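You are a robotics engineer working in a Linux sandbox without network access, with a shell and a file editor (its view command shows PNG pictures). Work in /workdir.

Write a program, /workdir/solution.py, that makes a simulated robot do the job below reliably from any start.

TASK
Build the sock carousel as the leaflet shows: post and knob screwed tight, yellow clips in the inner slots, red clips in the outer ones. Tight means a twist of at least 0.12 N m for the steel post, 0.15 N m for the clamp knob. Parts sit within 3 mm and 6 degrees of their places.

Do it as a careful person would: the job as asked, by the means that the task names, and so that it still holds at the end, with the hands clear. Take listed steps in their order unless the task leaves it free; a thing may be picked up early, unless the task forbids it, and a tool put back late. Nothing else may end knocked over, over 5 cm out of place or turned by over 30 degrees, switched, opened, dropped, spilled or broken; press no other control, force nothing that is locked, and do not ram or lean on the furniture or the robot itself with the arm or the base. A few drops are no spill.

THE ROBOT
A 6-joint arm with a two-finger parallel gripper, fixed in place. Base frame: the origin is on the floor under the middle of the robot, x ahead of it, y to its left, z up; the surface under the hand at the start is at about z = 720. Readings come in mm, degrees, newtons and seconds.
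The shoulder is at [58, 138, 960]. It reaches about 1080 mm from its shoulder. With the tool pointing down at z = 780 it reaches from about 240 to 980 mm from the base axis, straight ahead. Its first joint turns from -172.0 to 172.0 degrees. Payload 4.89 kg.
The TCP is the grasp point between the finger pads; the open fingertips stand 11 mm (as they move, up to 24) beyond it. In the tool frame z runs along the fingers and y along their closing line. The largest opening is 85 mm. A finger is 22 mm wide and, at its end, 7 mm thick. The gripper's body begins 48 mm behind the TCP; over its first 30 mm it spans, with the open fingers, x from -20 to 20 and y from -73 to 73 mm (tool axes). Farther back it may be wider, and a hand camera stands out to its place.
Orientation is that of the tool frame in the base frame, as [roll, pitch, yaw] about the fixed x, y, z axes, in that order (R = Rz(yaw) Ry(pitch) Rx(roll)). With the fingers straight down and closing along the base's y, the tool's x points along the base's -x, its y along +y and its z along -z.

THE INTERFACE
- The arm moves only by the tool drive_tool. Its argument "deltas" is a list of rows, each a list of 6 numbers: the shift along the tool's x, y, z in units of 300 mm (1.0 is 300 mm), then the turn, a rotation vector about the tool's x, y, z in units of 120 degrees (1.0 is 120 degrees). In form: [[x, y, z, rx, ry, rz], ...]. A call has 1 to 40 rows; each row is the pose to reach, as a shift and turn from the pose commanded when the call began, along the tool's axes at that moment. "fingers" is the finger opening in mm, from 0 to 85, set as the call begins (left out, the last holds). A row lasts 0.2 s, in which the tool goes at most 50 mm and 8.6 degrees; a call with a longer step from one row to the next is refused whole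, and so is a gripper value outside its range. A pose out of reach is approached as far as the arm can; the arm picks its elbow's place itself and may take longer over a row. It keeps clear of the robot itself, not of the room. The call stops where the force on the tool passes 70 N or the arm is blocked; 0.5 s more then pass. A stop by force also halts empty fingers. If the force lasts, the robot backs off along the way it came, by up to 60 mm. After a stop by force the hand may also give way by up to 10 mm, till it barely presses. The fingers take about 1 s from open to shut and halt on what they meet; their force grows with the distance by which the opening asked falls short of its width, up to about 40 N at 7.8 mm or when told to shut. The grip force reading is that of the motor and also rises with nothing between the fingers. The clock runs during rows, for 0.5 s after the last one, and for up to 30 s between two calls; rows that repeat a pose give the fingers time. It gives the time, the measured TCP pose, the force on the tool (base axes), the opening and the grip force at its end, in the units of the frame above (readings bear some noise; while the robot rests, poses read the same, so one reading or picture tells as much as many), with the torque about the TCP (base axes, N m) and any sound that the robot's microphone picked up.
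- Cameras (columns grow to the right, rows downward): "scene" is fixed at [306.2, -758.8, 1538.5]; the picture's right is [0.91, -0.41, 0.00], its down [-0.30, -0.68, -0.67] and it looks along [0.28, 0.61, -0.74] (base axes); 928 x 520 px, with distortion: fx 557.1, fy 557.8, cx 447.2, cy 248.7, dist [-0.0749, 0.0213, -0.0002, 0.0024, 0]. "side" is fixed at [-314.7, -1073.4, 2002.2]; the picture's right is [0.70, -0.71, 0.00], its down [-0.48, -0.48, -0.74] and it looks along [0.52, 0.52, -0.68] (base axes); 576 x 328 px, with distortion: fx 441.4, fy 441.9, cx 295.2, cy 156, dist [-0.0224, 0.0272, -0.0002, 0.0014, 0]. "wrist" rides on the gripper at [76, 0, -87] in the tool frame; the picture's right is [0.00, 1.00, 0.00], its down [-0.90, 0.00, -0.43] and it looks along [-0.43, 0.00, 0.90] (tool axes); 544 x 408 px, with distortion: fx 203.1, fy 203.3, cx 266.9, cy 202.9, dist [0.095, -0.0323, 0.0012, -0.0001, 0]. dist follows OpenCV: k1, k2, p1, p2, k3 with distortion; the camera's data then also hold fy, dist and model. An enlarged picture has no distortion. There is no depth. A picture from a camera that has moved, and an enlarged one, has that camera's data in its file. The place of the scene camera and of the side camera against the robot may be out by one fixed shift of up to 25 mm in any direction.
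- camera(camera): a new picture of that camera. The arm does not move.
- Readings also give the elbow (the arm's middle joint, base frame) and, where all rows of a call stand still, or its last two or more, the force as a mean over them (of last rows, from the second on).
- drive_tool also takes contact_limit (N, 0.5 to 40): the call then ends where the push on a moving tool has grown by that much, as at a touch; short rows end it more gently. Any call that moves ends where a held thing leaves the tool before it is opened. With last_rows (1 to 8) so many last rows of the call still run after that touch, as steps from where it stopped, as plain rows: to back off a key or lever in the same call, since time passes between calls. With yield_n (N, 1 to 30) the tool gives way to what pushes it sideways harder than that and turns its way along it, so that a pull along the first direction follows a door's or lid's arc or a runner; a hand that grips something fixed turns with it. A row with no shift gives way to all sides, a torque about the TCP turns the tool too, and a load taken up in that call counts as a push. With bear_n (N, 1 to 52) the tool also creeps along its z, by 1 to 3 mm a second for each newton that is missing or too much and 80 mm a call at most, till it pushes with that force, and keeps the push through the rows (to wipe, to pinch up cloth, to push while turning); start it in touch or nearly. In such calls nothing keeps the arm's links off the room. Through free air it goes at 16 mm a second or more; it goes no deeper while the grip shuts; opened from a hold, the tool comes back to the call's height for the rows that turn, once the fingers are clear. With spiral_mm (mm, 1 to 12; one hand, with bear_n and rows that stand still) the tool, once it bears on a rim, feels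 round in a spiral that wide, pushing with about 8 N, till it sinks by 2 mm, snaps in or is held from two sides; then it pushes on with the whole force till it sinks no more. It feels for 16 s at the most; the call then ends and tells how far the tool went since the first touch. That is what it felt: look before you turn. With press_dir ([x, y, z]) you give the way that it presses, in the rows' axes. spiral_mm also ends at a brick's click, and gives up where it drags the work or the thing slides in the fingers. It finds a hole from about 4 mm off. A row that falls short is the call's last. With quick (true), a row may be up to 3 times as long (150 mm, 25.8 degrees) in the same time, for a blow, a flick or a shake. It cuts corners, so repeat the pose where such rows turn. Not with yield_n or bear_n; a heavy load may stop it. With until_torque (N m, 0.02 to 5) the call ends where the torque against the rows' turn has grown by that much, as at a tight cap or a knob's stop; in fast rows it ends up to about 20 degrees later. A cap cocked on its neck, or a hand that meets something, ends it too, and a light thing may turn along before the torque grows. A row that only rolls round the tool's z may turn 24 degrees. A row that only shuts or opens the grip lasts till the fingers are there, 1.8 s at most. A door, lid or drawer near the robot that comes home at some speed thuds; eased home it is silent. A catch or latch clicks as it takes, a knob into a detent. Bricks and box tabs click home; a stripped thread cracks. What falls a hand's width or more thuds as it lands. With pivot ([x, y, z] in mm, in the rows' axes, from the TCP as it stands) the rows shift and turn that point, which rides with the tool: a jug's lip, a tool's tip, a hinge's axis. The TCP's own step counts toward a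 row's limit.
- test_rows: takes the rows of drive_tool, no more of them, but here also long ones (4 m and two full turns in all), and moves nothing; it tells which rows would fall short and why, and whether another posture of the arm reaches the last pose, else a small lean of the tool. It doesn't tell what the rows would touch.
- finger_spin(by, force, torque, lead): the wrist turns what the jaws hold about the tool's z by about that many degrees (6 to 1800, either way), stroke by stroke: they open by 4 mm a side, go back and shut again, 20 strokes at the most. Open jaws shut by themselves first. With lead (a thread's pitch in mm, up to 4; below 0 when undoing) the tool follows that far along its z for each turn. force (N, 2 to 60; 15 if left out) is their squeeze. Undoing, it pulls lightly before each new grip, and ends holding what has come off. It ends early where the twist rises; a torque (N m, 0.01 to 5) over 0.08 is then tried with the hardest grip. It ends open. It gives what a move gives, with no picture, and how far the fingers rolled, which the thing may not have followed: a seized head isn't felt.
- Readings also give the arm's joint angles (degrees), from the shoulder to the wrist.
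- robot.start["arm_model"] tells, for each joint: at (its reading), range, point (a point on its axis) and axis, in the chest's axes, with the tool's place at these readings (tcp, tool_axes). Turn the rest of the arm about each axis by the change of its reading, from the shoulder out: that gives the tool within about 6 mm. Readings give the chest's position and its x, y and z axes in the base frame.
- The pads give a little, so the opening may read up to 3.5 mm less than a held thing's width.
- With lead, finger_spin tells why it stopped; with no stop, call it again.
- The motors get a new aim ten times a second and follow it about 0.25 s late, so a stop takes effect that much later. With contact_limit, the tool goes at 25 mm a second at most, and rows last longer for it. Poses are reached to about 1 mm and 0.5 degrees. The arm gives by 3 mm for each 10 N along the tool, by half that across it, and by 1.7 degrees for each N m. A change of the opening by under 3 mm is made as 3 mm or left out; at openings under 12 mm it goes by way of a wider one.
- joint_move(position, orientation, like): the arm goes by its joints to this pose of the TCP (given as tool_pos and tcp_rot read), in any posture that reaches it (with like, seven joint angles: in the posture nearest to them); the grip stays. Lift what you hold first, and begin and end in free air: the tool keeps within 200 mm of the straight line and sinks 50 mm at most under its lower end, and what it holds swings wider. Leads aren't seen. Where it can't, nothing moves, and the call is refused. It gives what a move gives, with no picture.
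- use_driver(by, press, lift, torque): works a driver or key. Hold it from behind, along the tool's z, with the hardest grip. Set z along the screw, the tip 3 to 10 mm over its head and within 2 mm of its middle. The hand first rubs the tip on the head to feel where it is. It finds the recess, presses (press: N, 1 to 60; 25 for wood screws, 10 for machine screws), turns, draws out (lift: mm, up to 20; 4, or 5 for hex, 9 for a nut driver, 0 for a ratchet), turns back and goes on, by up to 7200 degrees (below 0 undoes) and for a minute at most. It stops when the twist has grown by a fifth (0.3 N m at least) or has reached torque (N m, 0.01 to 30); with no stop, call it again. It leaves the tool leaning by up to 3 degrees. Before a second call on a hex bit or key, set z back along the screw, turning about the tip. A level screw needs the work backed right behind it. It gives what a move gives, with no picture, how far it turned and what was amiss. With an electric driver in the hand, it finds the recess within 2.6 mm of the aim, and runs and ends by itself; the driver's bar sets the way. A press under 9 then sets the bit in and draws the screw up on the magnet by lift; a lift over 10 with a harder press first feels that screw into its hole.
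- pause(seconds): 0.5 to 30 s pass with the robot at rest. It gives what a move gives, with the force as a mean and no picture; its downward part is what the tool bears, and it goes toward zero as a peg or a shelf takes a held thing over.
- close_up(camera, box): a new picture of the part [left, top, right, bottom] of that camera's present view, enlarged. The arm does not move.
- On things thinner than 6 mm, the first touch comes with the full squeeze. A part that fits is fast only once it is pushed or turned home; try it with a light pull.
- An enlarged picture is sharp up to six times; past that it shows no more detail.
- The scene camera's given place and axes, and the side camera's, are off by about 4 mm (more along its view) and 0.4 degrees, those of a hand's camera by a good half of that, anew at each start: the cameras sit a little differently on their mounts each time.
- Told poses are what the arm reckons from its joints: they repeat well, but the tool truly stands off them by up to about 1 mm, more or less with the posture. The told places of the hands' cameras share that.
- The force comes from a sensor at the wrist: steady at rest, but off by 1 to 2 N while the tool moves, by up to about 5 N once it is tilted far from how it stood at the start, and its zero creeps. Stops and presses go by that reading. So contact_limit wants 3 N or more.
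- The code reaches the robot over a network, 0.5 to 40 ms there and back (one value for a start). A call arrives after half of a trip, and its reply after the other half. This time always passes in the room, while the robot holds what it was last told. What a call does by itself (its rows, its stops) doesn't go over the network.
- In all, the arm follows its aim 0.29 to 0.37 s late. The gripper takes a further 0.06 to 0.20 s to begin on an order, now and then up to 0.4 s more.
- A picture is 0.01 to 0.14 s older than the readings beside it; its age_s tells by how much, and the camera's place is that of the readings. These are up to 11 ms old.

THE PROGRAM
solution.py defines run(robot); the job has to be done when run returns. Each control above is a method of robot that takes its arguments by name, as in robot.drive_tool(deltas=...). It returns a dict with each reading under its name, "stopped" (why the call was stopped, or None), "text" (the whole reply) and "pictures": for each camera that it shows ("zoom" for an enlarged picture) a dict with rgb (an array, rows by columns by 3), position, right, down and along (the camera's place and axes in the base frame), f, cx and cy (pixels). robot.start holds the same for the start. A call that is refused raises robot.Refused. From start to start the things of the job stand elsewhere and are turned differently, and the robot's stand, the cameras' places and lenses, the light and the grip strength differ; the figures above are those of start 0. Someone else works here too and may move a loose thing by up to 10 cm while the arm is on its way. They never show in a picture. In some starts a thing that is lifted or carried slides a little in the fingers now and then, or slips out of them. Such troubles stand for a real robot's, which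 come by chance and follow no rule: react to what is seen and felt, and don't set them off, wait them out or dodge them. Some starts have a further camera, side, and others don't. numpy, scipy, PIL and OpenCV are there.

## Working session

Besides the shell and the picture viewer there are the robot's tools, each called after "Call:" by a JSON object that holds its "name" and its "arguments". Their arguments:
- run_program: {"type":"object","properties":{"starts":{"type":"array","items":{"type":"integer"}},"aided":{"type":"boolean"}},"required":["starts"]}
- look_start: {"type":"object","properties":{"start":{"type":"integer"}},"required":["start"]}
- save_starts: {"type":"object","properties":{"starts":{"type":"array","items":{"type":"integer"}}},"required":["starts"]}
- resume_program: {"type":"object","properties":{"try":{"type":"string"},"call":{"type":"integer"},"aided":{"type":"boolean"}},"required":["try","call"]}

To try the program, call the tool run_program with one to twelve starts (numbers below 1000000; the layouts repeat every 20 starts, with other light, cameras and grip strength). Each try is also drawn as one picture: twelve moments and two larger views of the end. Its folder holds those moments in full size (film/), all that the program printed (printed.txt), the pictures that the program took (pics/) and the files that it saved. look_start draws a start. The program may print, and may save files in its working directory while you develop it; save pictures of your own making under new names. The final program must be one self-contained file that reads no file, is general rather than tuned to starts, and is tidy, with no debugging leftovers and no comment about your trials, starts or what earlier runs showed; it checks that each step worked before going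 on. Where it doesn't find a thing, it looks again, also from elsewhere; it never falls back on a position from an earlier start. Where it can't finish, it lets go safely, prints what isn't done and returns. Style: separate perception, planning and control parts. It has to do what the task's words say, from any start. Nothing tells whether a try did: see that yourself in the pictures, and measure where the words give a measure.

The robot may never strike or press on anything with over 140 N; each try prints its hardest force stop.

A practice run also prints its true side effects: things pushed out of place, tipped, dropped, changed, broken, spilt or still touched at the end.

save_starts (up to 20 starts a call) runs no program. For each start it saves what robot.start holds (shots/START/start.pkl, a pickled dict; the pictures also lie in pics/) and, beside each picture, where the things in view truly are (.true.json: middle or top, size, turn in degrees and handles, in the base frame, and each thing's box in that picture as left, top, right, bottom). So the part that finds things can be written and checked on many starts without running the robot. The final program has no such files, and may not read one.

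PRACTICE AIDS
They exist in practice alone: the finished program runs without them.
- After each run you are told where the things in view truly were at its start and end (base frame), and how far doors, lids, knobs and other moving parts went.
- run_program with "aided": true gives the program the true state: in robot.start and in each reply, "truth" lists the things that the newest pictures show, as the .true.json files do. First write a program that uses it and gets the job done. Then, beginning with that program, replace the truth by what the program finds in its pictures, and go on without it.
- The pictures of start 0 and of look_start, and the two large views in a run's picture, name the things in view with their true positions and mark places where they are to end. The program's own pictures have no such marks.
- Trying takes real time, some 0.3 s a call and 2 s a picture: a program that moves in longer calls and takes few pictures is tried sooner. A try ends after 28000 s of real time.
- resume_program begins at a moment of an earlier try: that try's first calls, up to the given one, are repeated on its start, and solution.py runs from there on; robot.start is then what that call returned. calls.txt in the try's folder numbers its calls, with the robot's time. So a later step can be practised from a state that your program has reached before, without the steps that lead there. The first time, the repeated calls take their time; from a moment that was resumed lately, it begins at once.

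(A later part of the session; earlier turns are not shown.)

```bash
cd /workdir && cat src/c_perception*
```

```text
# ======================================================================================
# Perception
# ======================================================================================
class Lens:
    """What is learnt about the hand camera: its colour cast and how it truly sits on its mount."""

    def __init__(self):
        self.correction, self.gain, self.table_tone = Pose(), np.ones(3, np.float32), 38.0

    def balance(self, views):
        pixels = np.vstack([view.smooth[::3, ::3].reshape(-1, 3) for view in views])
        pale = pixels[(pixels.min(1) > 0.72 * pixels.max(1)) & (abs(pixels.max(1) - 195) < 52)]
        if len(pale) > 200:
            self.gain = 1 / np.median(pale / pale.mean(1, keepdims=True), axis=0)
        hue, strength, value = cv2.cvtColor(pixels[None] * self.gain, cv2.COLOR_RGB2HSV)[0].T
        brown = (abs(hue - 30) < 15) & (strength > 0.35) & (value > 60)
        if brown.any():
            self.table_tone = float(np.median((hue + 20 * strength)[brown]))
        for view in views:
            view.shares.clear()

    def share(self, rgb, colour):
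        """How well each pixel goes with a colour, from 0 to 1."""
        hue, strength, value = cv2.split(cv2.cvtColor(rgb * self.gain, cv2.COLOR_RGB2HSV))
        hue, tone = np.where(hue > 300, hue - 360, hue), hue + 20 * strength - self.table_tone
        teal = ramp(abs(hue - 172), 55, 35) * ramp(strength, 0.15, 0.28) * ramp(value, 15, 30)
        brown = ramp(abs(hue - 32), 24, 18) * ramp(strength, 0.15, 0.25) * ramp(value, 20, 40)
        yellow = ramp(hue + 30 * strength, 62, 67) * ramp(hue, 36, 42) * ramp(hue, 85, 72) * ramp(value, 35, 55)
        return {"teal": lambda: teal,
                "white": lambda: ramp(strength, 0.36, 0.2) * ramp(value, 60, 100),
                "grey": lambda: ramp(strength, 0.45, 0.25),
                "yellow": lambda: yellow * ramp(strength, 0.3, 0.4),
                "red": lambda: ramp(abs(hue - 1), 18, 12) * ramp(strength, 0.32, 0.45) * ramp(value, 35, 55),
                "wood": lambda: brown * ramp(tone, 3.5, 6.5) * ramp(strength, 0.28, 0.36) * (1 - yellow),
                "table": lambda: brown * ramp(strength, 0.26, 0.36) * (1 - yellow)}[colour]()


class View:
    """One enlarged picture of the hand camera, with the hand as it stood."""

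    def __init__(self, picture, lens, tool, gap):
        u, _, v = np.linalg.svd(np.column_stack([picture["right"], picture["down"], picture["along"]]))
        self.told, self.lens, self.tool, self.gap = Pose(picture["position"], u @ v), lens, tool, gap
        self.focus, self.centre = picture["f"], np.array([picture["cx"], picture["cy"]])
        self.smooth = cv2.GaussianBlur(np.asarray(picture["rgb"], np.float32), (0, 0), 0.8)
        self.size = np.array(self.smooth.shape[1::-1])
        self.shares, self.screen, self.blockers = {}, None, []

    @property
    def camera(self):
        return self.told @ self.lens.correction

    def share(self, colour):
        if colour not in self.shares:
            self.shares[colour] = self.lens.share(self.smooth, colour).astype(np.float32)
        return self.shares[colour]

    def project(self, points, camera=None):
        seen = (camera or self.camera).inv()(points)
        return seen[..., :2] / np.maximum(seen[..., 2:], 5.0) * self.focus + self.centre

    def shows(self, points, camera=None, border=4):
        """Which points lie in the picture, and not behind the fingers or anything else that is known to hide them."""
        pixels = self.project(points, camera)
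        shown = ((pixels > border) & (pixels < self.size - border - 1)).all(1)
        if self.screen is not None:
            column, row = np.clip(np.round(pixels), 0, self.size - 1).astype(int).T
            shown &= self.screen[row, column] == 0
        for thing in self.blockers:
            shown &= ~thing.hides(self.told.p, points)
        return shown & ~behind_hand(self.tool.inv()(points), self.gap)

    def outlines(self, shape, pose, camera=None, above=-np.inf):
        """The mask of a thing in this picture, and the corners that bound each of its solids."""
        mask, loops = np.zeros(self.size[::-1], np.uint8), []
        for solid in shape.solids:
            points = np.maximum(pose(solid), (-np.inf, -np.inf, above))
            pixels = np.clip(self.project(points, camera), -5000, 5000)
            order = cv2.convexHull(pixels.astype(np.float32), returnPoints=False)[:, 0]
            cv2.fillConvexPoly(mask, np.round(pixels[order] * 16).astype(np.int32), 1, shift=4)
            loops.append(points[order])
        return mask, loops

    def screen_off(self, shape, pose, above=-np.inf):
        """Leaves out the pixels that a nearer thing covers, or its part above a height."""
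        mask = cv2.dilate(self.outlines(shape, pose, above=above)[0], np.ones((7, 7), np.uint8))
        self.screen = mask if self.screen is None else self.screen | mask

    def sample(self, image, pixels):
        pixels = pixels.astype(np.float32)
        return cv2.remap(image, pixels[..., 0], pixels[..., 1], cv2.INTER_LINEAR, borderMode=cv2.BORDER_REPLICATE)


class Edges:
    """Points on a thing's outline and rims in one view, and how far off the picture's edges lie from them."""

    def __init__(self, view, camera, shape, colour, pose, reach, floor):
        self.camera = camera
        mask, loops = view.outlines(shape, pose, camera)
        facing = unit(camera.p - pose(shape.centre)) @ pose.R[:, 2] > 0.3
        rims = [pose(rim) for rim in shape.rims] if facing else []
        spots = [self.spread(view, loop, number >= len(loops)) for number, loop in enumerate(loops + rims)]
        points, normals, on_rim = (np.concatenate(column) for column in zip(*spots))
        pixels = view.project(points, camera)
        column, row = np.clip(np.round(pixels + 2.2 * normals), 0, view.size - 1).astype(int).T
        keep = (on_rim | (mask[row, column] == 0)) & view.shows(points, camera) & (points[:, 2] > floor)
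        self.points, self.pixels, self.normals, self.on_rim = points[keep], pixels[keep], normals[keep], on_rim[keep]
        self.offset = self.weight = self.inside = self.blended = np.zeros(0)
        if keep.any():
            self.search(view, colour, reach)
        seen = camera.inv()(self.points)
        across = np.column_stack([self.normals, -(self.normals * seen[:, :2]).sum(1) / seen[:, 2]])
        self.pull = (across * view.focus / seen[:, 2:]) @ camera.R.T

    def spread(self, view, loop, is_rim):
        """Evenly spaced points round a loop, with normals that point away from the material."""
        pixels = np.clip(view.project(loop, self.camera), -5000, 5000)
        sides = np.roll(pixels, -1, 0) - pixels
        lengths = np.linalg.norm(sides, axis=1) + 1e-9
        marks = np.arange(1.0, lengths.sum(), max(4.0, lengths.sum() / 200))
        side = np.searchsorted(np.cumsum(lengths), marks)
        share = 1 - (np.cumsum(lengths)[side] - marks) / lengths[side]
        normals = (sides[:, ::-1] * (1, -1) / lengths[:, None])[side]
        normals *= np.sign((normals * (pixels[side] - pixels.mean(0))).sum(1, keepdims=True)) * (-1 if is_rim else 1)
        return loop[side] + share[:, None] * (np.roll(loop, -1, 0) - loop)[side], normals, np.full(len(side), is_rim)

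    def search(self, view, colour, reach):
        step = 0.5 if reach < 8 else 1.0
        one, count = int(1 / step), int((reach + 2.5) / step)
        along = np.arange(-count, count + 1) * step
        line = self.pixels[:, None] + along[:, None] * self.normals[:, None]
        rgb = view.sample(view.smooth, line)
        drop = np.roll(rgb, one, 1) - np.roll(rgb, -one, 1)
        slope = np.linalg.norm(drop, axis=2)
        inside, outside = np.ones_like(slope), np.zeros_like(slope)
        if colour != MIRROR:
            share = view.sample(view.share(colour), line)
            slope[self.on_rim] = np.maximum(drop[self.on_rim].sum(2), 0) / 1.7
            inside, outside = np.roll(share, 2 * one, 1), np.roll(share, -2 * one, 1) * ~self.on_rim[:, None]
        before, after = np.roll(slope, 1, 1), np.roll(slope, -1, 1)
        score = ramp(slope, 3, 22) * inside * (1 - 0.75 * outside) * (slope >= before) * (slope >= after)
        best = np.argmax(score * np.exp(-0.5 * (along / reach) ** 2) * (abs(along) <= reach), axis=1)
        at = np.arange(len(best)), best
        bend = np.minimum(before[at] - 2 * slope[at] + after[at], -1e-6)
        self.offset = along[best] + step * np.clip(0.5 * (before[at] - after[at]) / bend, -1, 1)
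        self.weight = score[at] * (abs(along[best]) <= reach)
        self.inside, self.blended = inside[:, count], (inside * outside)[:, count]

    def motion(self, frame):
        """How the points move along their normals, per mm and degree of a shift and turn in a frame."""
        lever = np.radians(np.cross(self.points - frame.p, self.pull))
        return np.hstack([self.pull @ frame.R, lever @ frame.R])

    @property
    def matched(self):
        return (self.weight > 0.15) & (abs(self.offset) < 1.5)

    @property
    def lopsidedness(self):
        return np.linalg.norm(self.normals[self.matched].mean(0) - self.normals.mean(0)) if self.matched.any() else 1.0


class Fit(Thing):
    """The pose that best lays a shape's edges onto those of some views.

    slack says how far the guess may be off (three shifts, three turns) in the anchor's frame, reach how far
    edges are looked for; what lies below floor is hidden. seen is the length of the outline in view, support
    the share of it that was found (less if all lies on one side), and merit ranks rival fits to the same views.
    """
    MOUNT_SLACK = np.array([2.0, 2.0, 2.5, 0.25, 0.25, 0.25])
    ARM_SLACK = 0.3

    def __init__(self, shape, guess, views, slack, anchor=None, reach=6.0, floor=-np.inf, calibrate=False,
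                 shaded=False):
        super().__init__(shape, guess)
        self.colour = "grey" if shaded and shape.colour == "white" else shape.colour
        self.views, self.floor, self.anchor = views, floor, anchor or level_frame(shape, guess)
        self.mount, self.cameras = Pose(), [view.camera for view in views]
        loose = np.repeat([self.ARM_SLACK] * (len(views) - 1) + [self.ARM_SLACK if calibrate else 0.0], 3)
        self.slack = np.maximum(np.concatenate([slack, self.MOUNT_SLACK * calibrate, loose]), 1e-3)
        self.moved = np.zeros(len(self.slack))
        for span in np.geomspace(max(reach, 1.0), 0.5, 5 + int(reach > 4) + int(reach > 10)):
            self.improve(self.edges(span))
        self.found = self.edges(0.5)
        self.seen = sum(len(edges.offset) for edges in self.found)
        matched = sum(edges.matched.sum() for edges in self.found)
        unclear = sum((edges.blended * ~edges.matched).sum() for edges in self.found)
        missed = self.seen - matched - 0.6 * unclear
        self.support, self.merit = matched / (matched + missed + 3), matched - 1.5 * missed
        self.support *= 1 - 0.5 * ramp(min(edges.lopsidedness for edges in self.found), 0.45, 0.8)

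    def edges(self, span):
        return [Edges(view, camera, self.shape, self.colour, self.pose,
                      np.clip(span * view.focus / np.linalg.norm(self.middle - camera.p), 2.5, 50), self.floor)
                for view, camera in zip(self.views, self.cameras)]

    def improve(self, found):
        rows = []
        for number, edges in enumerate(found):
            block = np.zeros((len(edges.offset), len(self.slack)))
            block[:, :6], block[:, 6:12] = edges.motion(self.anchor), -edges.motion(edges.camera)
            block[:, 12 + 3 * number:15 + 3 * number] = block[:, 6:9]
            rows.append(block)
        rows = np.vstack(rows)
        offset, trust = (np.concatenate([getattr(edges, key) for edges in found]) for key in ("offset", "weight"))
        if trust.sum() < 2:
            return
        step, widest = np.zeros(len(self.slack)), max(np.percentile(abs(offset[trust > 0]), 80), 1.0)
        for scale in np.geomspace(1.5 * widest, max(widest / 3, 0.9), 4):
            weight = trust / (1 + ((offset - rows @ step) / scale) ** 2) ** 2 / (1 + 0.5 * scale) ** 2
            step = np.linalg.solve(rows.T @ (rows * weight[:, None]) + np.diag(self.slack ** -2),
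                                   rows.T @ (weight * offset) - self.moved / self.slack ** 2)
        self.moved += step
        self.pose = self.anchor @ twist(step) @ self.anchor.inv() @ self.pose
        self.anchor = self.anchor.shifted(self.anchor.R @ step[:3])
        self.mount = self.mount @ twist(step[6:12])
        self.cameras = [camera @ twist(step[6:12]) @ Pose(shift)
                        for camera, shift in zip(self.cameras, step[12:].reshape(-1, 3))]


def best_fit(fits):
    return max(fits, key=lambda fit: fit.merit, default=None)


def level_frame(shape, pose):
    """A level frame in the middle of a thing, with x under the thing's own x."""
    return upright(pose(shape.centre), pose.yaw)


class Plan:
    """The views of a survey, laid onto level planes and seen from straight above."""
    CELL = 2.5

    def __init__(self, views, level, middle, radius):
        self.views, self.level, self.maps = views, level, {}
        steps = np.arange(-radius, radius, self.CELL)
        self.grid = np.stack(np.meshgrid(middle[0] + steps, middle[1] + steps), -1)

    def map(self, colour, height):
        """The colour's share on a plane, from the view that looks most steeply; NaN where none shows it."""
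        height = 10 * round(height / 10)
        if (colour, height) not in self.maps:
            points = np.dstack([self.grid, np.full(self.grid.shape[:2], self.level + height)])
            result, steepest = np.full(points.shape[:2], np.nan, np.float32), np.zeros(points.shape[:2])
            for view in self.views:
                pixels, rays = view.project(points), view.camera.p - points
                steep = rays[..., 2] / np.linalg.norm(rays, axis=2)
                better = ((pixels > 1) & (pixels < view.size - 2)).all(2) & (steep > steepest)
                better[better] = view.shows(points[better], border=1)
                result[better], steepest[better] = view.sample(view.share(colour), pixels)[better], steep[better]
            self.maps[colour, height] = result
        return self.maps[colour, height]

    def stencil(self, shape, pose):
        """A filter that answers 1 to the shape's plan on an empty ground."""
        half = int(shape.radius / self.CELL) + 7
        inner = np.zeros((2 * half + 1, 2 * half + 1), np.uint8)
        for solid in shape.solids:
            hull = cv2.convexHull((pose(solid)[:, :2] / self.CELL + half).astype(np.float32))
            cv2.fillConvexPoly(inner, np.round(hull * 16).astype(np.int32), 1, shift=4)
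        away = ndimage.distance_transform_edt(~ndimage.binary_fill_holes(inner)) * self.CELL
        ring = (away > 5) & (away < 15)
        return (inner / inner.sum() - ring / ring.sum()).astype(np.float32)

    def spots(self, shape, rest, allowed, count, least=0.25):
        """The likeliest poses of a shape that rests in a given way."""
        heights = rest(shape.corners)[:, 2]
        shares = np.nan_to_num(self.map(shape.colour, heights.min() if shape is POST_TOP else 0.85 * heights.max()))
        standing = shape.is_round and abs(rest.R[2, 2]) > 0.99
        yaws = [0] if standing else np.arange(0, 360 if shape is POST_GLEAM else 180, np.clip(700 / shape.radius, 5, 20))
        scores = np.stack([cv2.filter2D(shares, -1, self.stencil(shape, upright((0, 0, 0), yaw) @ rest),
                                        borderType=cv2.BORDER_CONSTANT) for yaw in yaws])
        score = scores.max(0) * allowed
        apart = int(max(11, 0.5 * shape.radius / self.CELL))
        peaks = np.argwhere((score == ndimage.maximum_filter(score, apart)) & (score > least))
        peaks = sorted(map(tuple, peaks), key=lambda peak: -score[peak])[:count]
        return [upright((*self.grid[peak], self.level), yaws[scores[(slice(None), *peak)].argmax()]) for peak in peaks]

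    def table(self):
        """The outline of the table top, as far as it is seen."""
        brown = ndimage.binary_opening(self.map("table", 0) > 0.5, iterations=6)
        labels, count = ndimage.label(brown)
        if not count:
            return None
        points = self.grid[labels == np.bincount(labels[brown]).argmax()]
        return cv2.convexHull(points.astype(np.float32))[:, 0]

    def within(self, outline, margin):
        mask = np.zeros(self.grid.shape[:2], np.uint8)
        cv2.fillConvexPoly(mask, np.round((outline - self.grid[0, 0]) / self.CELL).astype(np.int32), 1)
        return (ndimage.distance_transform_edt(mask) - ndimage.distance_transform_edt(1 - mask)) * self.CELL > -margin

    def covered(self, things):
        mask = np.zeros(self.grid.shape[:2], np.uint8)
        for thing in things:
            if thing.middle[2] < self.level + 100:
                corners = (thing.pose(thing.shape.corners)[:, :2] - self.grid[0, 0]) / self.CELL
                cv2.fillConvexPoly(mask, cv2.convexHull(np.round(corners).astype(np.int32)), 1)
        return mask > 0

    def leaflet(self, table):
        """The leaflet's pose, from the long straight edge on which it stands."""
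        brown = self.map("table", 0) > 0.5
        sheet = ndimage.binary_opening(ndimage.binary_closing(self.map("white", 0) > 0.5, iterations=2), iterations=8)
        edge = self.grid[sheet & ndimage.binary_dilation(brown, iterations=2) & self.within(table, -25)]
        best = 80, None
        for yaw in np.arange(-50, 50, 0.5):
            local = edge @ rotation(yaw * Z)[:2, :2]
            depth = densest(local[:, 0], 7)
            row = local[abs(local[:, 0] - depth) < 3.6, 1]
            row = row[abs(row - densest(row, 440)) < 221]
            if len(row) > best[0]:
                middle = depth * heading(yaw) + np.percentile(row, [1, 99]).mean() * heading(yaw + 90)
                best = len(row), upright(middle + self.level * Z, yaw)
        return best[1]


def densest(values, width):
    """The middle of the window that holds the most values."""
    values = np.sort(values)
    if not len(values):
        return 0.0
    return values[np.argmax(np.searchsorted(values, values + width) - np.arange(len(values)))] + width / 2


def views_of(views, shape, pose, count=2):
    """The views that show the most of a thing, the best one last."""
    def worth(view):
        ray = view.camera.p - pose(shape.centre)
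        return view.shows(pose(shape.corners)).mean() ** 2 * unit(ray)[2] * view.focus / np.linalg.norm(ray)

    best = sorted(views, key=worth)[-count:]
    return [view for view in best if worth(view) >= 0.25 * worth(best[-1])]


def resting_poses(shape, spot, rests):
    """The poses of a thing on a spot, over some ways to rest and the turns that look alike from afar."""
    return [spot @ upright((0, 0, 0), turn) @ rest for rest in rests
            for turn in (shape.trials if rest.tilt < 15 else (0, 90, 180, 270) if shape.radius < 35 else (0, 180))]


def fit_resting(shape, spot, rests, views):
    """The best fit of a thing near a spot on the table; a long thing may be propped up on something."""
    views = views_of(views, shape, spot @ rests[0])
    floor = spot.p[2] + RACK_TOP if rests[0] is IN_RACK else -np.inf
    slack = {ARM: (15, 15, 15, 2, 12, 15), POST_GLEAM: (15, 15, 15, 10, 10, 15)}.get(shape, (15, 15, 1, 0.5, 0.5, 15))
    fits = [Fit(shape, guess, views, slack, reach=10, floor=floor) for lift in (0, 18)[:1 + (slack[2] > 1)]
            for guess in resting_poses(shape, spot.shifted(lift * Z), rests)]
    return best_fit([fit for fit in fits if fit.cloud[:, 2].min() > spot.p[2] - 9] or fits)


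def fit_loose(thing, views):
    """A new measure of a loose thing, near where it was seen."""
    shape, pose = thing.look, thing.pose
    floor = pose.p[2] - IN_RACK.p[2] + RACK_TOP if shape in CLIP_SLOTS and pose.tilt < 30 else -np.inf
    slack = (8, 8, 4, 2, 4, 8) if shape is ARM else (8, 8, 1.5, 1, 1, 8 * bool(shape.period or pose.tilt > 30))
    best = Fit(shape, pose, views, slack, reach=7, floor=floor)
    if best.support < 0.85:
        guesses = [pose.turned(turn * pose.R[:, 2], about=thing.middle) for turn in shape.trials]
        best = best_fit([best] + [Fit(shape, guess, views, slack, reach=12, floor=floor) for guess in guesses])
    return best


def fit_anyhow(first, views, level):
    """Goes on from a first fit, with views from two sides, to a thing that may lie any way up and on anything."""
    shape, pose = first.shape, first.pose
    if shape is ARM:
        guesses = [pose @ Pose().turned(roll * X, about=-5 * Z) for roll in range(30, 360, 30)]
        guesses += [guess.turned(180 * Z, about=first.middle) for guess in guesses[2::3] + [pose]]
    else:
        rests = [rest for rest in shape.rests if rest is not IN_RACK]
        guesses = [guess for lift in (0, 13)
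                   for guess in resting_poses(shape, upright((*first.middle[:2], level + lift), pose.yaw), rests)]
    fits = [Fit(shape, guess, views, (12, 12, 12, 12, 12, 12), reach=12) for guess in guesses]
    again = [Fit(shape, pose, views, (10, 10, 10, 8, 8, 8), reach=reach, floor=first.floor) for reach in (5, 14)]
    best = best_fit(again + [fit for fit in fits if fit.cloud[:, 2].min() > level - 6])
    return best if best.merit > best_fit(again).merit + 0.03 * best.seen else best_fit(again)


def fit_held(shape, guess, view, floor):
    """The fit of a thing between the fingers, where it may have slid down and swung."""
    pads = view.tool @ Pose((finger_tip(view.gap) - 8) * Z)
    across = pads.R[:, 1]
    slack = np.array((3, 0.7, 3, 0.7, 3, 4 * bool(shape.period) if shape.is_round else 0.7))
    kept = Fit(shape, guess, [view], slack, pads, 4, floor, shaded=True)
    if kept.support > 0.8:
        return kept
    guesses = (guess.shifted(slide * (across[2] * across - Z)).turned(swing * across, about=pads.p)
               for slide in (0, 6, 13, 21) for swing in (0, 8, -8, 16, -16, 26, -26, 38, -38))
    slid = best_fit(Fit(shape, guess, [view], 1.5 * slack, pads, 6, floor, shaded=True) for guess in guesses)
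    return slid if slid.merit > kept.merit + 0.15 * kept.seen and slid.support > 0.75 else kept


def detect(plan, shape, rests, allowed, count, known=(), least=0.45, doubted=(), former=()):
    """Up to count fits of different things of one shape, none of them where a known thing of that colour is."""
    taken = [thing for thing in known if thing.shape.colour == shape.colour.replace("grey", "white")]
    racks = [thing for thing in known if thing.shape is RACK]
    spots = [(spot, rests if shape is ARM else [rest]) for rest in (rests[:1] if shape is ARM else rests)
             for spot in plan.spots(shape, rest, allowed & ~plan.covered(taken), count + 3)]
    fits = [fit_resting(shape, *spot, plan.views) for spot in spots + [(thing.pose, [Pose()]) for thing in former]]
    for fit in fits:
        if fit.floor > -np.inf and not any(box_distance(rack.pose.inv()(fit.cloud), RACK.boxes) < 0 for rack in racks):
            fit.support -= 0.2
    chosen = []
    for fit in ranked(fits, doubted):
        in_view = max(view.shows(fit.cloud[::5]).mean() for view in fit.views) > 0.5
        if in_view and fit.support > least and not any(overlap(fit, other) for other in chosen + taken):
            chosen.append(fit)
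    return chosen[:count]


def detect_post(plan, allowed, known, doubted, anywhere):
    """The post: in a stand if no view tells against that, or else standing or lying anywhere."""
    guesses = [upright(stand.pose.p) @ IN_STAND for stand in known if stand.shape is STAND]
    fits = [Fit(POST_TOP, guess, views_of(plan.views, POST_TOP, guess), (5, 5, 1, 0.5, 0.5, 0), reach=8)
            for guess in guesses]
    fits = [fit for fit in fits
            if fit.support > 0.35 or fit.seen < 20 and not any(overlap(fit, other) for other in doubted)]
    if anywhere and not fits:
        fits = [fit for look in (POST_TOP, POST_GLEAM)
                for fit in detect(plan, look, look.rests, allowed, 1, known, 0.5, doubted)]
    return ranked(fits, doubted)[:1]


def ranked(fits, doubted):
    """The likeliest first; those in a place where a close look has found nothing come late."""
    return sorted(fits, key=lambda fit: 0.3 * any(overlap(fit, other) for other in doubted) - fit.support)


def overlap(one, other):
    """Whether two sightings claim the same room."""
    apart = cKDTree(other.cloud).query(one.cloud[::3])[0]
    return (apart < 7).mean() > 0.35
```

```bash
cd /workdir && cat src/d_planning*
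```

```text
# ======================================================================================
# Planning
# ======================================================================================
HOVER = 70.0        # how far the hand stands back from a grip while it looks
LIFT = 55.0         # how far a thing is raised once it is gripped
ROOM = 20.0         # clearance kept on the way
SAG = 10.0          # further clearance for a load, which may slide down


class Reach:
    """The arm's kinematics, with the elbow up and the wrist as it starts."""
    ROLL_LIMIT = 166.0

    def __init__(self, start):
        model = start["arm_model"]
        chest = Pose(start["chest position"], np.transpose(start["chest axes"]))
        points, axes = chest(model["point"]), np.array(model["axis"]) @ chest.R.T
        self.base = points[0]
        self.sides = (points - self.base) @ axes[1]
        flat = points - np.outer(self.sides, axes[1])
        self.upper, self.fore = np.linalg.norm(flat[3] - flat[1]), np.linalg.norm(flat[4] - flat[3])
        self.wrist = abs((points[6] - points[5]) @ axes[5])
        self.hand = (chest(model["tcp"]) - points[5]) @ axes[6]

    def posture(self, p, R):
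        """The wrist's two corners, the arm's plane, its span and the last joint's angle, for many poses at once."""
        wrist = p - self.hand * R[..., 2]
        out = wrist - self.base
        swing = np.arctan2(out[..., 1], out[..., 0]) - np.arcsin(
            np.minimum(self.sides[5] / np.hypot(out[..., 0], out[..., 1]), 1))
        across = np.stack([-np.sin(swing), np.cos(swing), 0 * swing], -1)
        back = np.cross(across, R[..., 2])
        bend = np.linalg.norm(back, axis=-1)
        corner = wrist + self.wrist * back / np.maximum(bend, 1e-6)[..., None]
        span = np.linalg.norm(corner - self.sides[5] * across - self.base, axis=-1)
        roll = np.degrees(np.arctan2(-(back * R[..., 1]).sum(-1), (back * R[..., 0]).sum(-1)))
        return Posture(wrist, corner, across, bend, span, roll)

    def strain(self, p, R):
        """0 for an easy pose, more towards the arm's limits, and inf beyond them."""
        posture, longest = self.posture(p, R), self.upper + self.fore - 10
        able = (posture.span < longest) & (posture.span > 230) & (posture.bend > 0.45)
        effort = 3 * ramp(posture.span, longest - 50, longest) + 2 * ramp(posture.bend, 0.8, 0.45)
        effort = effort + 2 * ramp(abs(posture.roll), 130, self.ROLL_LIMIT) + (posture.roll / 150) ** 2
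        return np.where(able & (abs(posture.roll) < self.ROLL_LIMIT), effort, np.inf)

    def reaches(self, tool, spare=0.0):
        posture = self.posture(tool.p, tool.R)
        return 220 < posture.span < self.upper + self.fore - 4 - spare and posture.bend > 0.4

    def roll(self, tool):
        return float(self.posture(tool.p, tool.R).roll)

    def rolled(self, tool, roll):
        """The same place and direction of the tool, with the last joint at this angle."""
        return tool @ upright((0, 0, 0), roll - self.roll(tool))

    def links(self, tool):
        """The arm's links, each as two ends and a radius."""
        wrist, corner, across, _, span, _ = self.posture(tool.p, tool.R)
        end = corner - (self.sides[5] - self.sides[4]) * across
        line = unit(end - self.sides[4] * across - self.base)
        along = min((self.upper ** 2 - self.fore ** 2 + span ** 2) / (2 * span), self.upper)
        elbow = self.base + along * line + np.sqrt(self.upper ** 2 - along ** 2) * np.cross(line, across)
        return [(tool(-175 * Z), wrist - 15 * tool.R[:, 2], 45), (wrist, corner, 48), (corner, end - 12 * across, 50),
                (end, elbow + self.sides[3] * across, 48),
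                (elbow + self.sides[1] * across, self.base + self.sides[1] * across, 62)]

    def sweep(self, start, goal):
        """Closely spaced poses from one to another, round the base, with the last joint turning evenly."""
        rolls = self.roll(start), self.roll(goal)
        a, b = start.p - self.base, goal.p - self.base
        count = int(max(np.linalg.norm(b - a) / 14, abs(rolls[1] - rolls[0]) / 2.5,
                        angle_between(start.R[:, 2], goal.R[:, 2]) / 2.5)) + 1
        poses = []
        for share in np.linspace(0, 1, count + 1)[1:]:
            def between(first, last):
                return first + share * (last - first)

            radius, turn = between(np.hypot(*a[:2]), np.hypot(*b[:2])), between(bearing(a), bearing(b))
            along = between(rotation((turn - bearing(a)) * Z) @ start.R[:, 2],
                            rotation((turn - bearing(b)) * Z) @ goal.R[:, 2])
            tool = Pose(self.base + radius * heading(turn) + between(a[2], b[2]) * Z,
                        axes_from(along, heading(turn + 90)))
            poses.append(self.rolled(tool, between(*rolls)))
        return poses


Posture = collections.namedtuple("Posture", "wrist corner across bend span roll")
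Grip = collections.namedtuple("Grip", "tool width dislike")
Grip.__doc__ = "The tool's pose in a part's frame, the part's width there, and what speaks against this grip."
Route = collections.namedtuple("Route", "cost grip opening goal final")


def pinches(shape, width, face, spots, leans, depths, turns=(0,), frame=Pose(), sides=(1,), dislike=0.0):
    """Grips that close along the frame's y on a face (a rectangle in its x and z).

    The fingers come from above, leaning about y, and reach a depth beyond each spot (x, z).
    """
    tip, face = finger_tip(width), rectangle(*face).astype(np.float32)
    pad = np.insert(rectangle(-11, 11, tip - 36, tip), 1, 0, axis=1)
    boxes = np.vstack([finger_boxes(width + 1.5), BODY_BOXES + [[-3.0], [3.0]]])
    found = []
    for (x, z), lean, depth, side in itertools.product(spots, leans, depths, sides):
        along = rotation(lean * Y) @ -Z
        tool = Pose(np.array([x, 0, z]) + along * (depth - tip), axes_from(along, side * Y))
        area = cv2.intersectConvexConvex(pad.dot(tool.R.T)[:, ::2].astype(np.float32) + tool.p[::2].astype(np.float32),
                                         face)[0]
        if area > 25 and box_distance((frame @ tool).inv()(shape.cloud), boxes) > 0:
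            found.append((frame @ tool, area))
    most = max((area for _, area in found), default=0)
    return [Grip(upright((0, 0, 0), turn) @ tool, width, dislike + min(0.8 * (most / area - 1), 5))
            for tool, area in found for turn in turns]


def arm_grips():
    leans, grips = np.arange(-180, 180, 15) + 0.0, []
    for along, side in itertools.product((33, 48, 70, 94, 128), (1, -1)):
        dislike = (along - 33) / 18 + 4 * (side < 0)
        grips += pinches(ARM, 24, (22, 141, -10, 0), [(along, -5)], np.append(leans, (5, -5, 10, -10)), (8, 3, -2, -6),
                         sides=(side,), dislike=dislike)
        grips += pinches(ARM, 10, (22, 141, -12, 12), [(along, 0)], leans, (9, 2), sides=(side,),
                         frame=Pose(-5 * Z, rotation(90 * X)), dislike=dislike + 4)
    return grips


def clip_grips(shape):
    """Grips on the head: from above, and slanted ones that clear both the table under a lying clip and the arm."""
    grips = []
    for width, half, turn, dislike in ((18, 12.9, 0, 0), (26, 8.9, 90, 3)):
        face, frame = (2 - half, half - 2, 1, 11), upright((0, 0, 0), turn)
        grips += pinches(shape, width, face, [(0, 6)], np.arange(-40, 41, 10), (4, 0), (0, 180), frame, dislike=dislike)
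        for lean, spare in itertools.product(range(40, 91, 5), (2, 3.5)):
            cos, sin, _ = heading(lean)
            grips += pinches(shape, width, face, [(half - spare - 11 * cos, 1.3 + 11 * sin)], [-lean], [0], (0, 180),
                             frame, (1, -1), dislike + 4 - spare / 2)
    return grips


@functools.lru_cache(None)
def grips_of(shape):
    """All the ways to hold a shape, and the same as arrays."""
    around, every_way, slanted = np.arange(0, 360, 15), np.arange(-180, 180, 15) + 0.0, np.arange(-40, 41, 8) + 0.0
    grips = {
        FOOT: lambda: pinches(FOOT, 8, (-3, 3, 24, 36), [(0, 30)], slanted, (4.5, 1), around),
        POST: lambda: pinches(POST, 8, (-3, 3, 122, 183), [(0, 150)], every_way, (12,), around)
        + pinches(POST, 8, (-3, 3, 122, 183), [(0, 180)], (0, -10, 10), (24, 14, 5.5), around, dislike=1)
        + pinches(POST, 22, (-3, 3, 0, 120), [(0, 100)], every_way, (8, 3), around),
        HUB: lambda: pinches(HUB, 58, (-3, 3, 1, 31), [(0, 18)], every_way, (9, 4), around),
        COVER: lambda: pinches(COVER, 56, (-3, 3, 1, 9), [(0, 5), (-6, 5), (6, 5)], slanted, (3.2, 1.5, -0.5), around),
        KNOB: lambda: pinches(KNOB, 33, (-5, 5, 4, 17), [(0, 11)], every_way, (8, 5, 2), range(0, 360, 36)),
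        ARM: arm_grips,
    }.get(shape, lambda: clip_grips(shape))()
    return grips, np.array([grip.dislike for grip in grips])


class Obstacles:
    """The table and the things on it, as far as they are in the way."""
    HAND_CORES = np.array([(0, 0, -110, 36), (0, 45, -72, 18), (0, -45, -72, 18), (50, 0, -102, 19),
                           (84, 0, -102, 19), (0, 0, -175, 45), (0, 0, -225, 45)], float)

    def __init__(self, things, level, reach):
        self.level, self.reach = level, reach
        points = np.vstack([thing.cloud for thing in things] + [[0, 0, -1000.0]])
        self.points = points[np.argsort(points[:, 2])]
        self.tree, self.heights = cKDTree(self.points), self.points[:, 2].copy()

    def over(self, height):
        return self.points[np.searchsorted(self.heights, height):]

    def clearance(self, tool, gap, load=None):
        """The room round the hand, the arm and a load (points in the tool's frame)."""
        boxes = np.vstack([finger_boxes(gap), BODY_BOXES + [[-4.0], [4.0]]])
        lowest = tool.p[2] + (boxes * tool.R[2]).min(1).sum(1).min()
        room = min(lowest - self.level, 1.5 * ROOM)
        if room < -2:
            return room
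        near = self.over(lowest - room)
        near = tool.inv()(near[abs(near[:, 1] - tool.p[1]) < 200])
        near = near[((near > boxes[:, 0].min(0) - room - 2) & (near < boxes[:, 1].max(0) + room + 2)).all(1)]
        room = min(room, box_distance(near, boxes))
        for a, b, radius in self.reach.links(tool):
            near = self.over(min(a[2], b[2]) - radius - 8 - room)[::4]
            room = min(room, segment_distance(near, a, b).min(initial=a[2] - self.level) - radius - 8)
        if load is not None:
            points = tool(load)
            room = min(room, self.tree.query(points, distance_upper_bound=2 * ROOM)[0].min() - SAG,
                       points[:, 2].min() - self.level - SAG)
        return room

    def crowd(self, tool):
        """A quick test of whether something lies well inside the hand, there or on its way up."""
        centres = tool(self.HAND_CORES[:, :3]) + np.outer((0, 60, 120), Z)[:, None]
        return (self.tree.query(centres, distance_upper_bound=45)[0] < self.HAND_CORES[:, 3]).any()

    def overhang(self, points):
        """Whether anything is in the way of points that rise."""
        high = self.over(points[:, 2].max() + 25)
        return len(high) > 0 and cKDTree(high[:, :2]).query(points[::3, :2])[0].min() < 9

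    def above(self, tool, height):
        """The pose raised to a height, and drawn in as far as the arm needs."""
        raised = tool.shifted(max(height - tool.p[2], 0) * Z)
        inward = -heading(bearing(tool.p - self.reach.base))
        for _ in range(30 if raised.p[2] > tool.p[2] else 0):
            if self.reach.reaches(raised, 15):
                break
            raised = raised.shifted(10 * inward)
        return raised

    def way(self, start, goal, gap, load=None):
        """The legs of the lowest clear way from one pose to another, or None."""
        ends = [(end.p, self.clearance(end, gap, load) - 1.5) for end in (start, goal)]

        def clear(tool, wanted):
            needed = min([wanted] + [room + 0.2 * max(np.linalg.norm(tool.p - p) - 70, 0) for p, room in ends])
            return self.reach.reaches(tool) and self.clearance(tool, gap, load) >= needed

        heights = np.arange(min(start.p[2], goal.p[2], self.level + 479), self.level + 480, 35)
        for wanted, height in itertools.product((ROOM, 10, 4), heights):
            corners = [start, self.above(start, height), self.above(goal, height), goal]
            legs = [self.reach.sweep(a, b) for a, b in zip(corners, corners[1:]) if max(a.apart(b)) > 0.01]
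            if all(clear(tool, wanted) for leg in legs for tool in leg[::-2]):
                return legs
        return None


def awkwardness(reach, p, R, rise):
    """The cost of many tool poses, from which the tool must also rise and draw back."""
    lean = np.degrees(np.arccos(np.clip(-R[:, 2, 2], -1, 1)))
    glance = np.degrees(np.arccos(np.clip(-R[:, 2] @ HAND_CAMERA.R[:, 2], -1, 1)))
    cost = (lean / 22) ** 2 + (R[:, 2, 1] / 0.25) ** 2 + (np.maximum(glance - 50, 0) / 15) ** 2
    strain = np.max([reach.strain(p + shift, R) for shift in (0, max(rise + 40, LIFT) * Z, -HOVER * R[..., 2])], axis=0)
    return np.where(lean < 95, cost + strain, np.inf)


class Stance:
    """What it costs to hold a shape by each of its grips while it stands at one of some poses.

    rise is how far it must be lifted to come free.
    """

    def __init__(self, shape, poses, obstacles, rise=0):
        self.shape, self.grips, self.poses, self.obstacles = shape, grips_of(shape)[0], poses, obstacles
        own_p, own_R = np.array([grip.tool.p for grip in self.grips]), np.array([grip.tool.R for grip in self.grips])
        self.bound = np.column_stack([awkwardness(obstacles.reach, pose(own_p), pose.R @ own_R, rise)
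                                      for pose in poses])
        self.known = {}

    def check(self, number, pose):
        """The cost of the tightness round one grip, and the opening that suits it."""
        tool, width, room = pose @ self.grips[number].tool, self.grips[number].width, self.obstacles.clearance
        hover = tool @ Pose(-HOVER * Z)
        if self.obstacles.crowd(tool) or self.obstacles.crowd(hover) or (shut := room(tool, width)) < 1:
            return np.inf, None
        overhead = min(room(end.shifted(rise * Z), width + 8) for end in (tool, hover) for rise in (45, 90, 135))
        for opening, cost in ((width + 14, 0), (width + 8, 1)) if overhead > 6 else ():
            opened = min(room(tool @ Pose(-back * Z), opening) for back in (0, 20, 45, HOVER))
            if opened >= 1:
                return cost + 2 * ramp(min(shut + 3, opened), 9, 1) + 2 * ramp(overhead, ROOM, 6), opening
        return np.inf, None

    def best(self, number):
        """The cost, opening and pose that are best for one grip."""
        if number not in self.known:
            best = np.inf, None, None
            for column in np.argsort(self.bound[number])[:8]:
                if self.bound[number, column] + 0.5 >= best[0]:
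                    break
                cost, opening = self.check(number, self.poses[column])
                if self.bound[number, column] + cost < best[0]:
                    best = self.bound[number, column] + cost, opening, self.poses[column]
            self.known[number] = best
        return self.known[number]

    def is_open(self, ceiling=np.inf):
        """Whether there is any grip that costs less than a ceiling."""
        dislike = grips_of(self.shape)[1]
        bound = self.bound.min(1) + dislike
        return any(self.best(number)[0] + dislike[number] < ceiling
                   for number in np.argsort(bound)[:1500] if bound[number] < ceiling)


def transfer(source, target, dislike, ceiling=np.inf, final=True):
    """The cheapest grip that works in two stances."""
    bound = dislike + source.bound.min(1) + target.bound.min(1)
    best, passed = Route(ceiling, None, None, None, final), 0
    for number in np.argsort(bound)[:1500]:
        if bound[number] + 0.5 >= best.cost or passed > 25:
            break
        cost, opening, _ = source.best(number)
        if cost + dislike[number] + target.bound[number].min() < best.cost:
            more, _, goal = target.best(number)
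            passed += more < np.inf
            if dislike[number] + cost + more < best.cost:
                best = Route(dislike[number] + cost + more, source.grips[number], opening, goal, final)
    return best


class World:
    """Everything that is known about the table, and the plans that follow from it."""
    REGRIP_COST = 9.0

    def __init__(self, reach):
        self.reach, self.level, self.table, self.things = reach, TABLE_HEIGHT, None, []
        self.shunned, self.doubted = [], []

    def all(self, shape, fitted=None):
        return [thing for thing in self.things if thing.shape is shape and fitted in (None, thing.fitted)]

    def carousel(self):
        return [thing for thing in self.things if thing.fitted]

    def loose(self):
        return [thing for thing in self.things if thing.shape in PARTS and not thing.fitted]

    def move_carousel(self, motion):
        for thing in self.carousel():
            thing.pose = motion @ thing.pose

    def settle(self, thing, pose):
        """Takes a new measure of a fitted part, and moves along what must have gone with it."""
        shift = (pose(thing.shape.centre) - thing.middle) * (1, 1, 0)
        if thing.shape is not ARM and np.linalg.norm(shift) > 1.5:
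            self.move_carousel(Pose(shift))
        motion = pose @ thing.pose.inv()
        carried = {HUB: (ARM,), ARM: CLIP_SLOTS}.get(thing.shape, ())
        for other in [other for other in self.carousel() if other.shape in carried
                      and (thing.shape is HUB or np.linalg.norm((other.middle - thing.middle)[:2]) < 60)]:
            other.pose = motion @ other.pose
        thing.pose = pose

    def obstacles(self, *without):
        return Obstacles([thing for thing in self.things if thing not in without], self.level, self.reach)

    def dislike(self, shape):
        """The grips' own costs, and more for those near one that has failed."""
        grips, dislike = grips_of(shape)
        for failed in (grip for other, grip in self.shunned if other is shape):
            dislike = dislike + [4.0 * (np.trace(grip.tool.R.T @ failed.tool.R) > 2.9) for grip in grips]
        return dislike

    def route(self, thing, goals, rise):
        """How to take a thing to one of its goals or, failing that, to a place where it can be gripped anew."""
        shape, obstacles, dislike = thing.shape, self.obstacles(thing), self.dislike(thing.shape)
        if obstacles.overhang(thing.cloud):
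            return None
        source, target = Stance(shape, [thing.pose], obstacles), Stance(shape, goals, obstacles, rise)
        best = transfer(source, target, dislike)
        total = best.cost
        if total > self.REGRIP_COST + 6 and source.is_open():
            for pose in (pose for rest in LAYOVERS[shape]
                         for pose in self.layovers(thing, shape.resting(rotation(rest)), 30 if any(rest) else 360)):
                ceiling = total - self.REGRIP_COST
                layover = Stance(shape, [pose], obstacles)
                onward = transfer(layover, target, dislike, ceiling)
                if onward.grip is not None:
                    first = transfer(source, layover, 0.4 * dislike, ceiling - onward.cost, final=False)
                    if first.grip is not None:
                        best, total = first, first.cost + onward.cost + self.REGRIP_COST
        return best if best.grip is not None else None

    def ground(self, without, margin):
        """Spots on the table at least a margin from its edges, and how far each is from the things on it."""
        spots = np.mgrid[300:900:15, -600:600:15].reshape(2, -1).T.astype(float)
        spots = spots[[cv2.pointPolygonTest(self.table, tuple(spot), True) > margin for spot in spots]]
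        flat = np.vstack([thing.cloud[::2, :2] for thing in self.things if thing not in without])
        return np.insert(spots, 2, self.level, axis=1), cKDTree(flat).query(spots)[0]

    def layovers(self, thing, rest, step=30):
        """Poses in free places of the table in which a thing can be left for a moment."""
        spots, room = self.ground([thing], thing.shape.radius + 25)
        room = np.minimum(room, np.linalg.norm(spots - self.all(FOOT)[0].pose.p, axis=1) - CAROUSEL_RADIUS)
        radius = np.hypot(*spots[:, :2].T)
        worth = np.minimum(room, 150) - 0.4 * np.maximum(abs(radius - 640) - 90, 0)
        worth -= 0.03 * np.linalg.norm(spots - thing.middle, axis=1)
        span, poses = np.linalg.norm(rest(thing.shape.corners)[:, :2], axis=1).max(), []
        for _ in range(2):
            best = worth.argmax()
            worth[np.linalg.norm(spots - spots[best], axis=1) < 150] = -np.inf
            poses += [upright(spots[best], yaw) @ rest for yaw in range(0, 360, step) if span + 8 < room[best]]
        return poses

    def is_overshadowed(self, thing):
        """Whether a loose thing would be hard to get at once the arms are on."""
        others = [other for other in self.things if other is not thing]
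        obstacles = Obstacles(others + [Thing(CROWN, self.all(FOOT)[0].pose)], self.level, self.reach)
        return obstacles.overhang(thing.cloud) or not Stance(thing.shape, [thing.pose], obstacles).is_open(7)

    def fitting(self, poses, in_hand, width, rise):
        """Of some poses for the thing in hand, the one that suits its grip best; None if none does."""
        obstacles, best = self.obstacles(), (np.inf, None)
        for pose in poses:
            tool = pose @ in_hand.inv()
            cost = float(awkwardness(self.reach, tool.p[None], tool.R[None], rise)[0])
            if cost < best[0] and min(obstacles.clearance(tool @ Pose(-back * Z), width + 8)
                                      for back in (0, 25, HOVER)) > -1:
                best = cost, pose
        return best[1]

    def spare_pose(self, thing, in_hand, width):
        """Where the thing in hand can be set down as it is held; None if nowhere."""
        shape = thing.shape
        rests = [shape.resting(rotation(rest)) for rest in LAYOVERS[shape]] + shape.rests
        poses = (self.fitting(self.layovers(thing, rest), in_hand, width, 0) for rest in rests)
        return next((pose for pose in poses if pose is not None), None)

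    def waiting_pose(self, tool, aside, marks, shape, in_hand, gap):
        """A pose near a given one from which the camera sees some marks past the fingers and what they hold."""
        obstacles, load = self.obstacles(), in_hand(shape.cloud[::3])
        away = upright((0, 0, 0), bearing(marks.mean(0) - tool(HAND_CAMERA.p)))
        best = 0.0, tool
        for farther, sideways, up in ((0, 0, 0), (25, 0, 5), (0, 35, 5), (0, -35, 5), (25, 45, 25), (25, -45, 25),
                                      (-90, 0, 15), (-50, 75, 25), (-50, -75, 25), (0, 110, 40), (0, -110, 40)):
            pose = tool.shifted(away((aside + farther, sideways, up)))
            local = pose.inv()(marks)
            seen = HAND_CAMERA.inv()(local)
            hidden = behind_hand(local, gap) | Thing(shape, in_hand).hides(HAND_CAMERA.p, local)
            share = ((abs(seen[:, :2]) < seen[:, 2:] * (1.0, 0.8)).all(1) & ~hidden).mean()
            if share > best[0] + 0.1 and self.reach.reaches(pose, 4) and obstacles.clearance(pose, gap, load) > 4 - SAG:
                best = share, pose
            if best[0] > 0.7 - 0.006 * np.hypot(farther, sideways):
                break
        return best[1]

    def hindrance(self, spots, wanted):
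        """How much the carousel would hinder the job at each spot; only the wanted things can't wait for a move."""
        radius = np.hypot(*spots[:, :2].T)
        cost, later = (np.maximum(radius - 770, 0) / 35) ** 2 + (np.maximum(520 - radius, 0) / 35) ** 2, 0
        for thing in self.loose():
            nearness = ramp(np.linalg.norm((spots - thing.middle)[:, :2], axis=1), 260, 160) ** 2
            cost = cost + nearness * (12 if thing in wanted else 1.0 * (thing.shape is ARM))
            later = later + nearness * 4 * (thing.shape not in (POST, HUB, ARM))
        for thing in self.all(LEAFLET):
            high = thing.cloud[thing.cloud[:, 2] > self.level + 115, :2]
            cost = cost + 20 * ramp(cKDTree(high).query(spots[:, :2])[0], 260, 160) ** 2
        return cost + np.minimum(later, 4)

    def better_site(self, wanted):
        """A place that is worth carrying the carousel to, and how high to lift it on the way; None if none is."""
        here = self.all(FOOT)[0].pose.p
        spots, room = self.ground(self.carousel(), 90)
        far = np.linalg.norm(spots - here, axis=1)
        cost = self.hindrance(spots, wanted) + 2.5 + far / 120 + 1.5 * ramp(room, 110, 82)
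        cost[(room < 82) | (far < 35)] = np.inf
        low = self.obstacles(*self.carousel()).points[::3]
        best = self.hindrance(here[None], wanted)[0], None
        for number in np.argsort(cost)[:300]:
            under = low[segment_distance(low * (1, 1, 0), here * (1, 1, 0), spots[number] * (1, 1, 0)) < 78]
            over = max(under[:, 2].max(initial=0) - self.level, 0)
            if over < 45 and cost[number] + 8 * bool(over) < best[0]:
                best = cost[number] + 8 * bool(over), (spots[number], over)
        return best[1]

    def handle(self):
        """The part by which the carousel is carried."""
        return (self.all(KNOB, fitted=True) or self.all(POST, fitted=True) or self.all(FOOT))[0]

    def carrying_route(self, site):
        handle = self.handle()
        goal = handle.pose.shifted((site - self.all(FOOT)[0].pose.p) * (1, 1, 0))
        route = transfer(Stance(handle.shape, [handle.pose], self.obstacles(handle)),
                         Stance(handle.shape, [goal], self.obstacles(*self.carousel())), self.dislike(handle.shape))
        return route if route.grip is not None else None

    def blockers(self, thing, eye):
        """The things that may stand between an eye and a thing."""
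        return [other for other in self.things if other is not thing and other.shape is not LEAFLET and
                segment_distance(other.middle[None], eye, thing.middle)[0] < other.shape.radius + thing.shape.radius]

    def side_step(self, tool, gap):
        """A pose beside the given one with a free way to it, or None."""
        obstacles = self.obstacles()
        for side in (95, -95, 55, -55):
            way = [tool @ Pose(share * np.array([0, side, -25])) for share in (0.35, 0.7, 1)]
            if all(self.reach.reaches(pose, 4) and obstacles.clearance(pose, gap) > 8 for pose in way):
                return way[-1]
        return None

    def viewpoint(self, point, distance, now, gap, yaws=None, leans=(0, -20, 20, -40), load=None):
        """A pose near the present one from which the hand camera sees a point, or None."""
        obstacles, ray = self.obstacles(), unit((-0.3, 0, 1))
        facing = bearing(-now.R[:, 0])
        yaws = facing + np.array([0, 30, -30, 60, -60, 100, -100, 140, -140, 180]) if yaws is None else yaws
        for farther, lean, yaw in itertools.product((0, 60, 140), leans, yaws):
            R = pointing_down(yaw) @ rotation(lean * Y)
            tool = Pose(point - R @ (HAND_CAMERA.p + (distance + farther) * ray), R)
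            if self.reach.strain(tool.p, R) < np.inf and obstacles.clearance(tool, gap, load) > 15:
                return tool
        return None


LAYOVERS = {POST: [(0, 0, 0)], HUB: [(0, 0, 0), ON_SIDE], ARM: [(0, 10.4, 0), (0, -90, 0)], COVER: [(0, 0, 0)],
            KNOB: [(0, 0, 0), ON_SIDE], YELLOW_CLIP: CLIP_RESTS, RED_CLIP: CLIP_RESTS}
```

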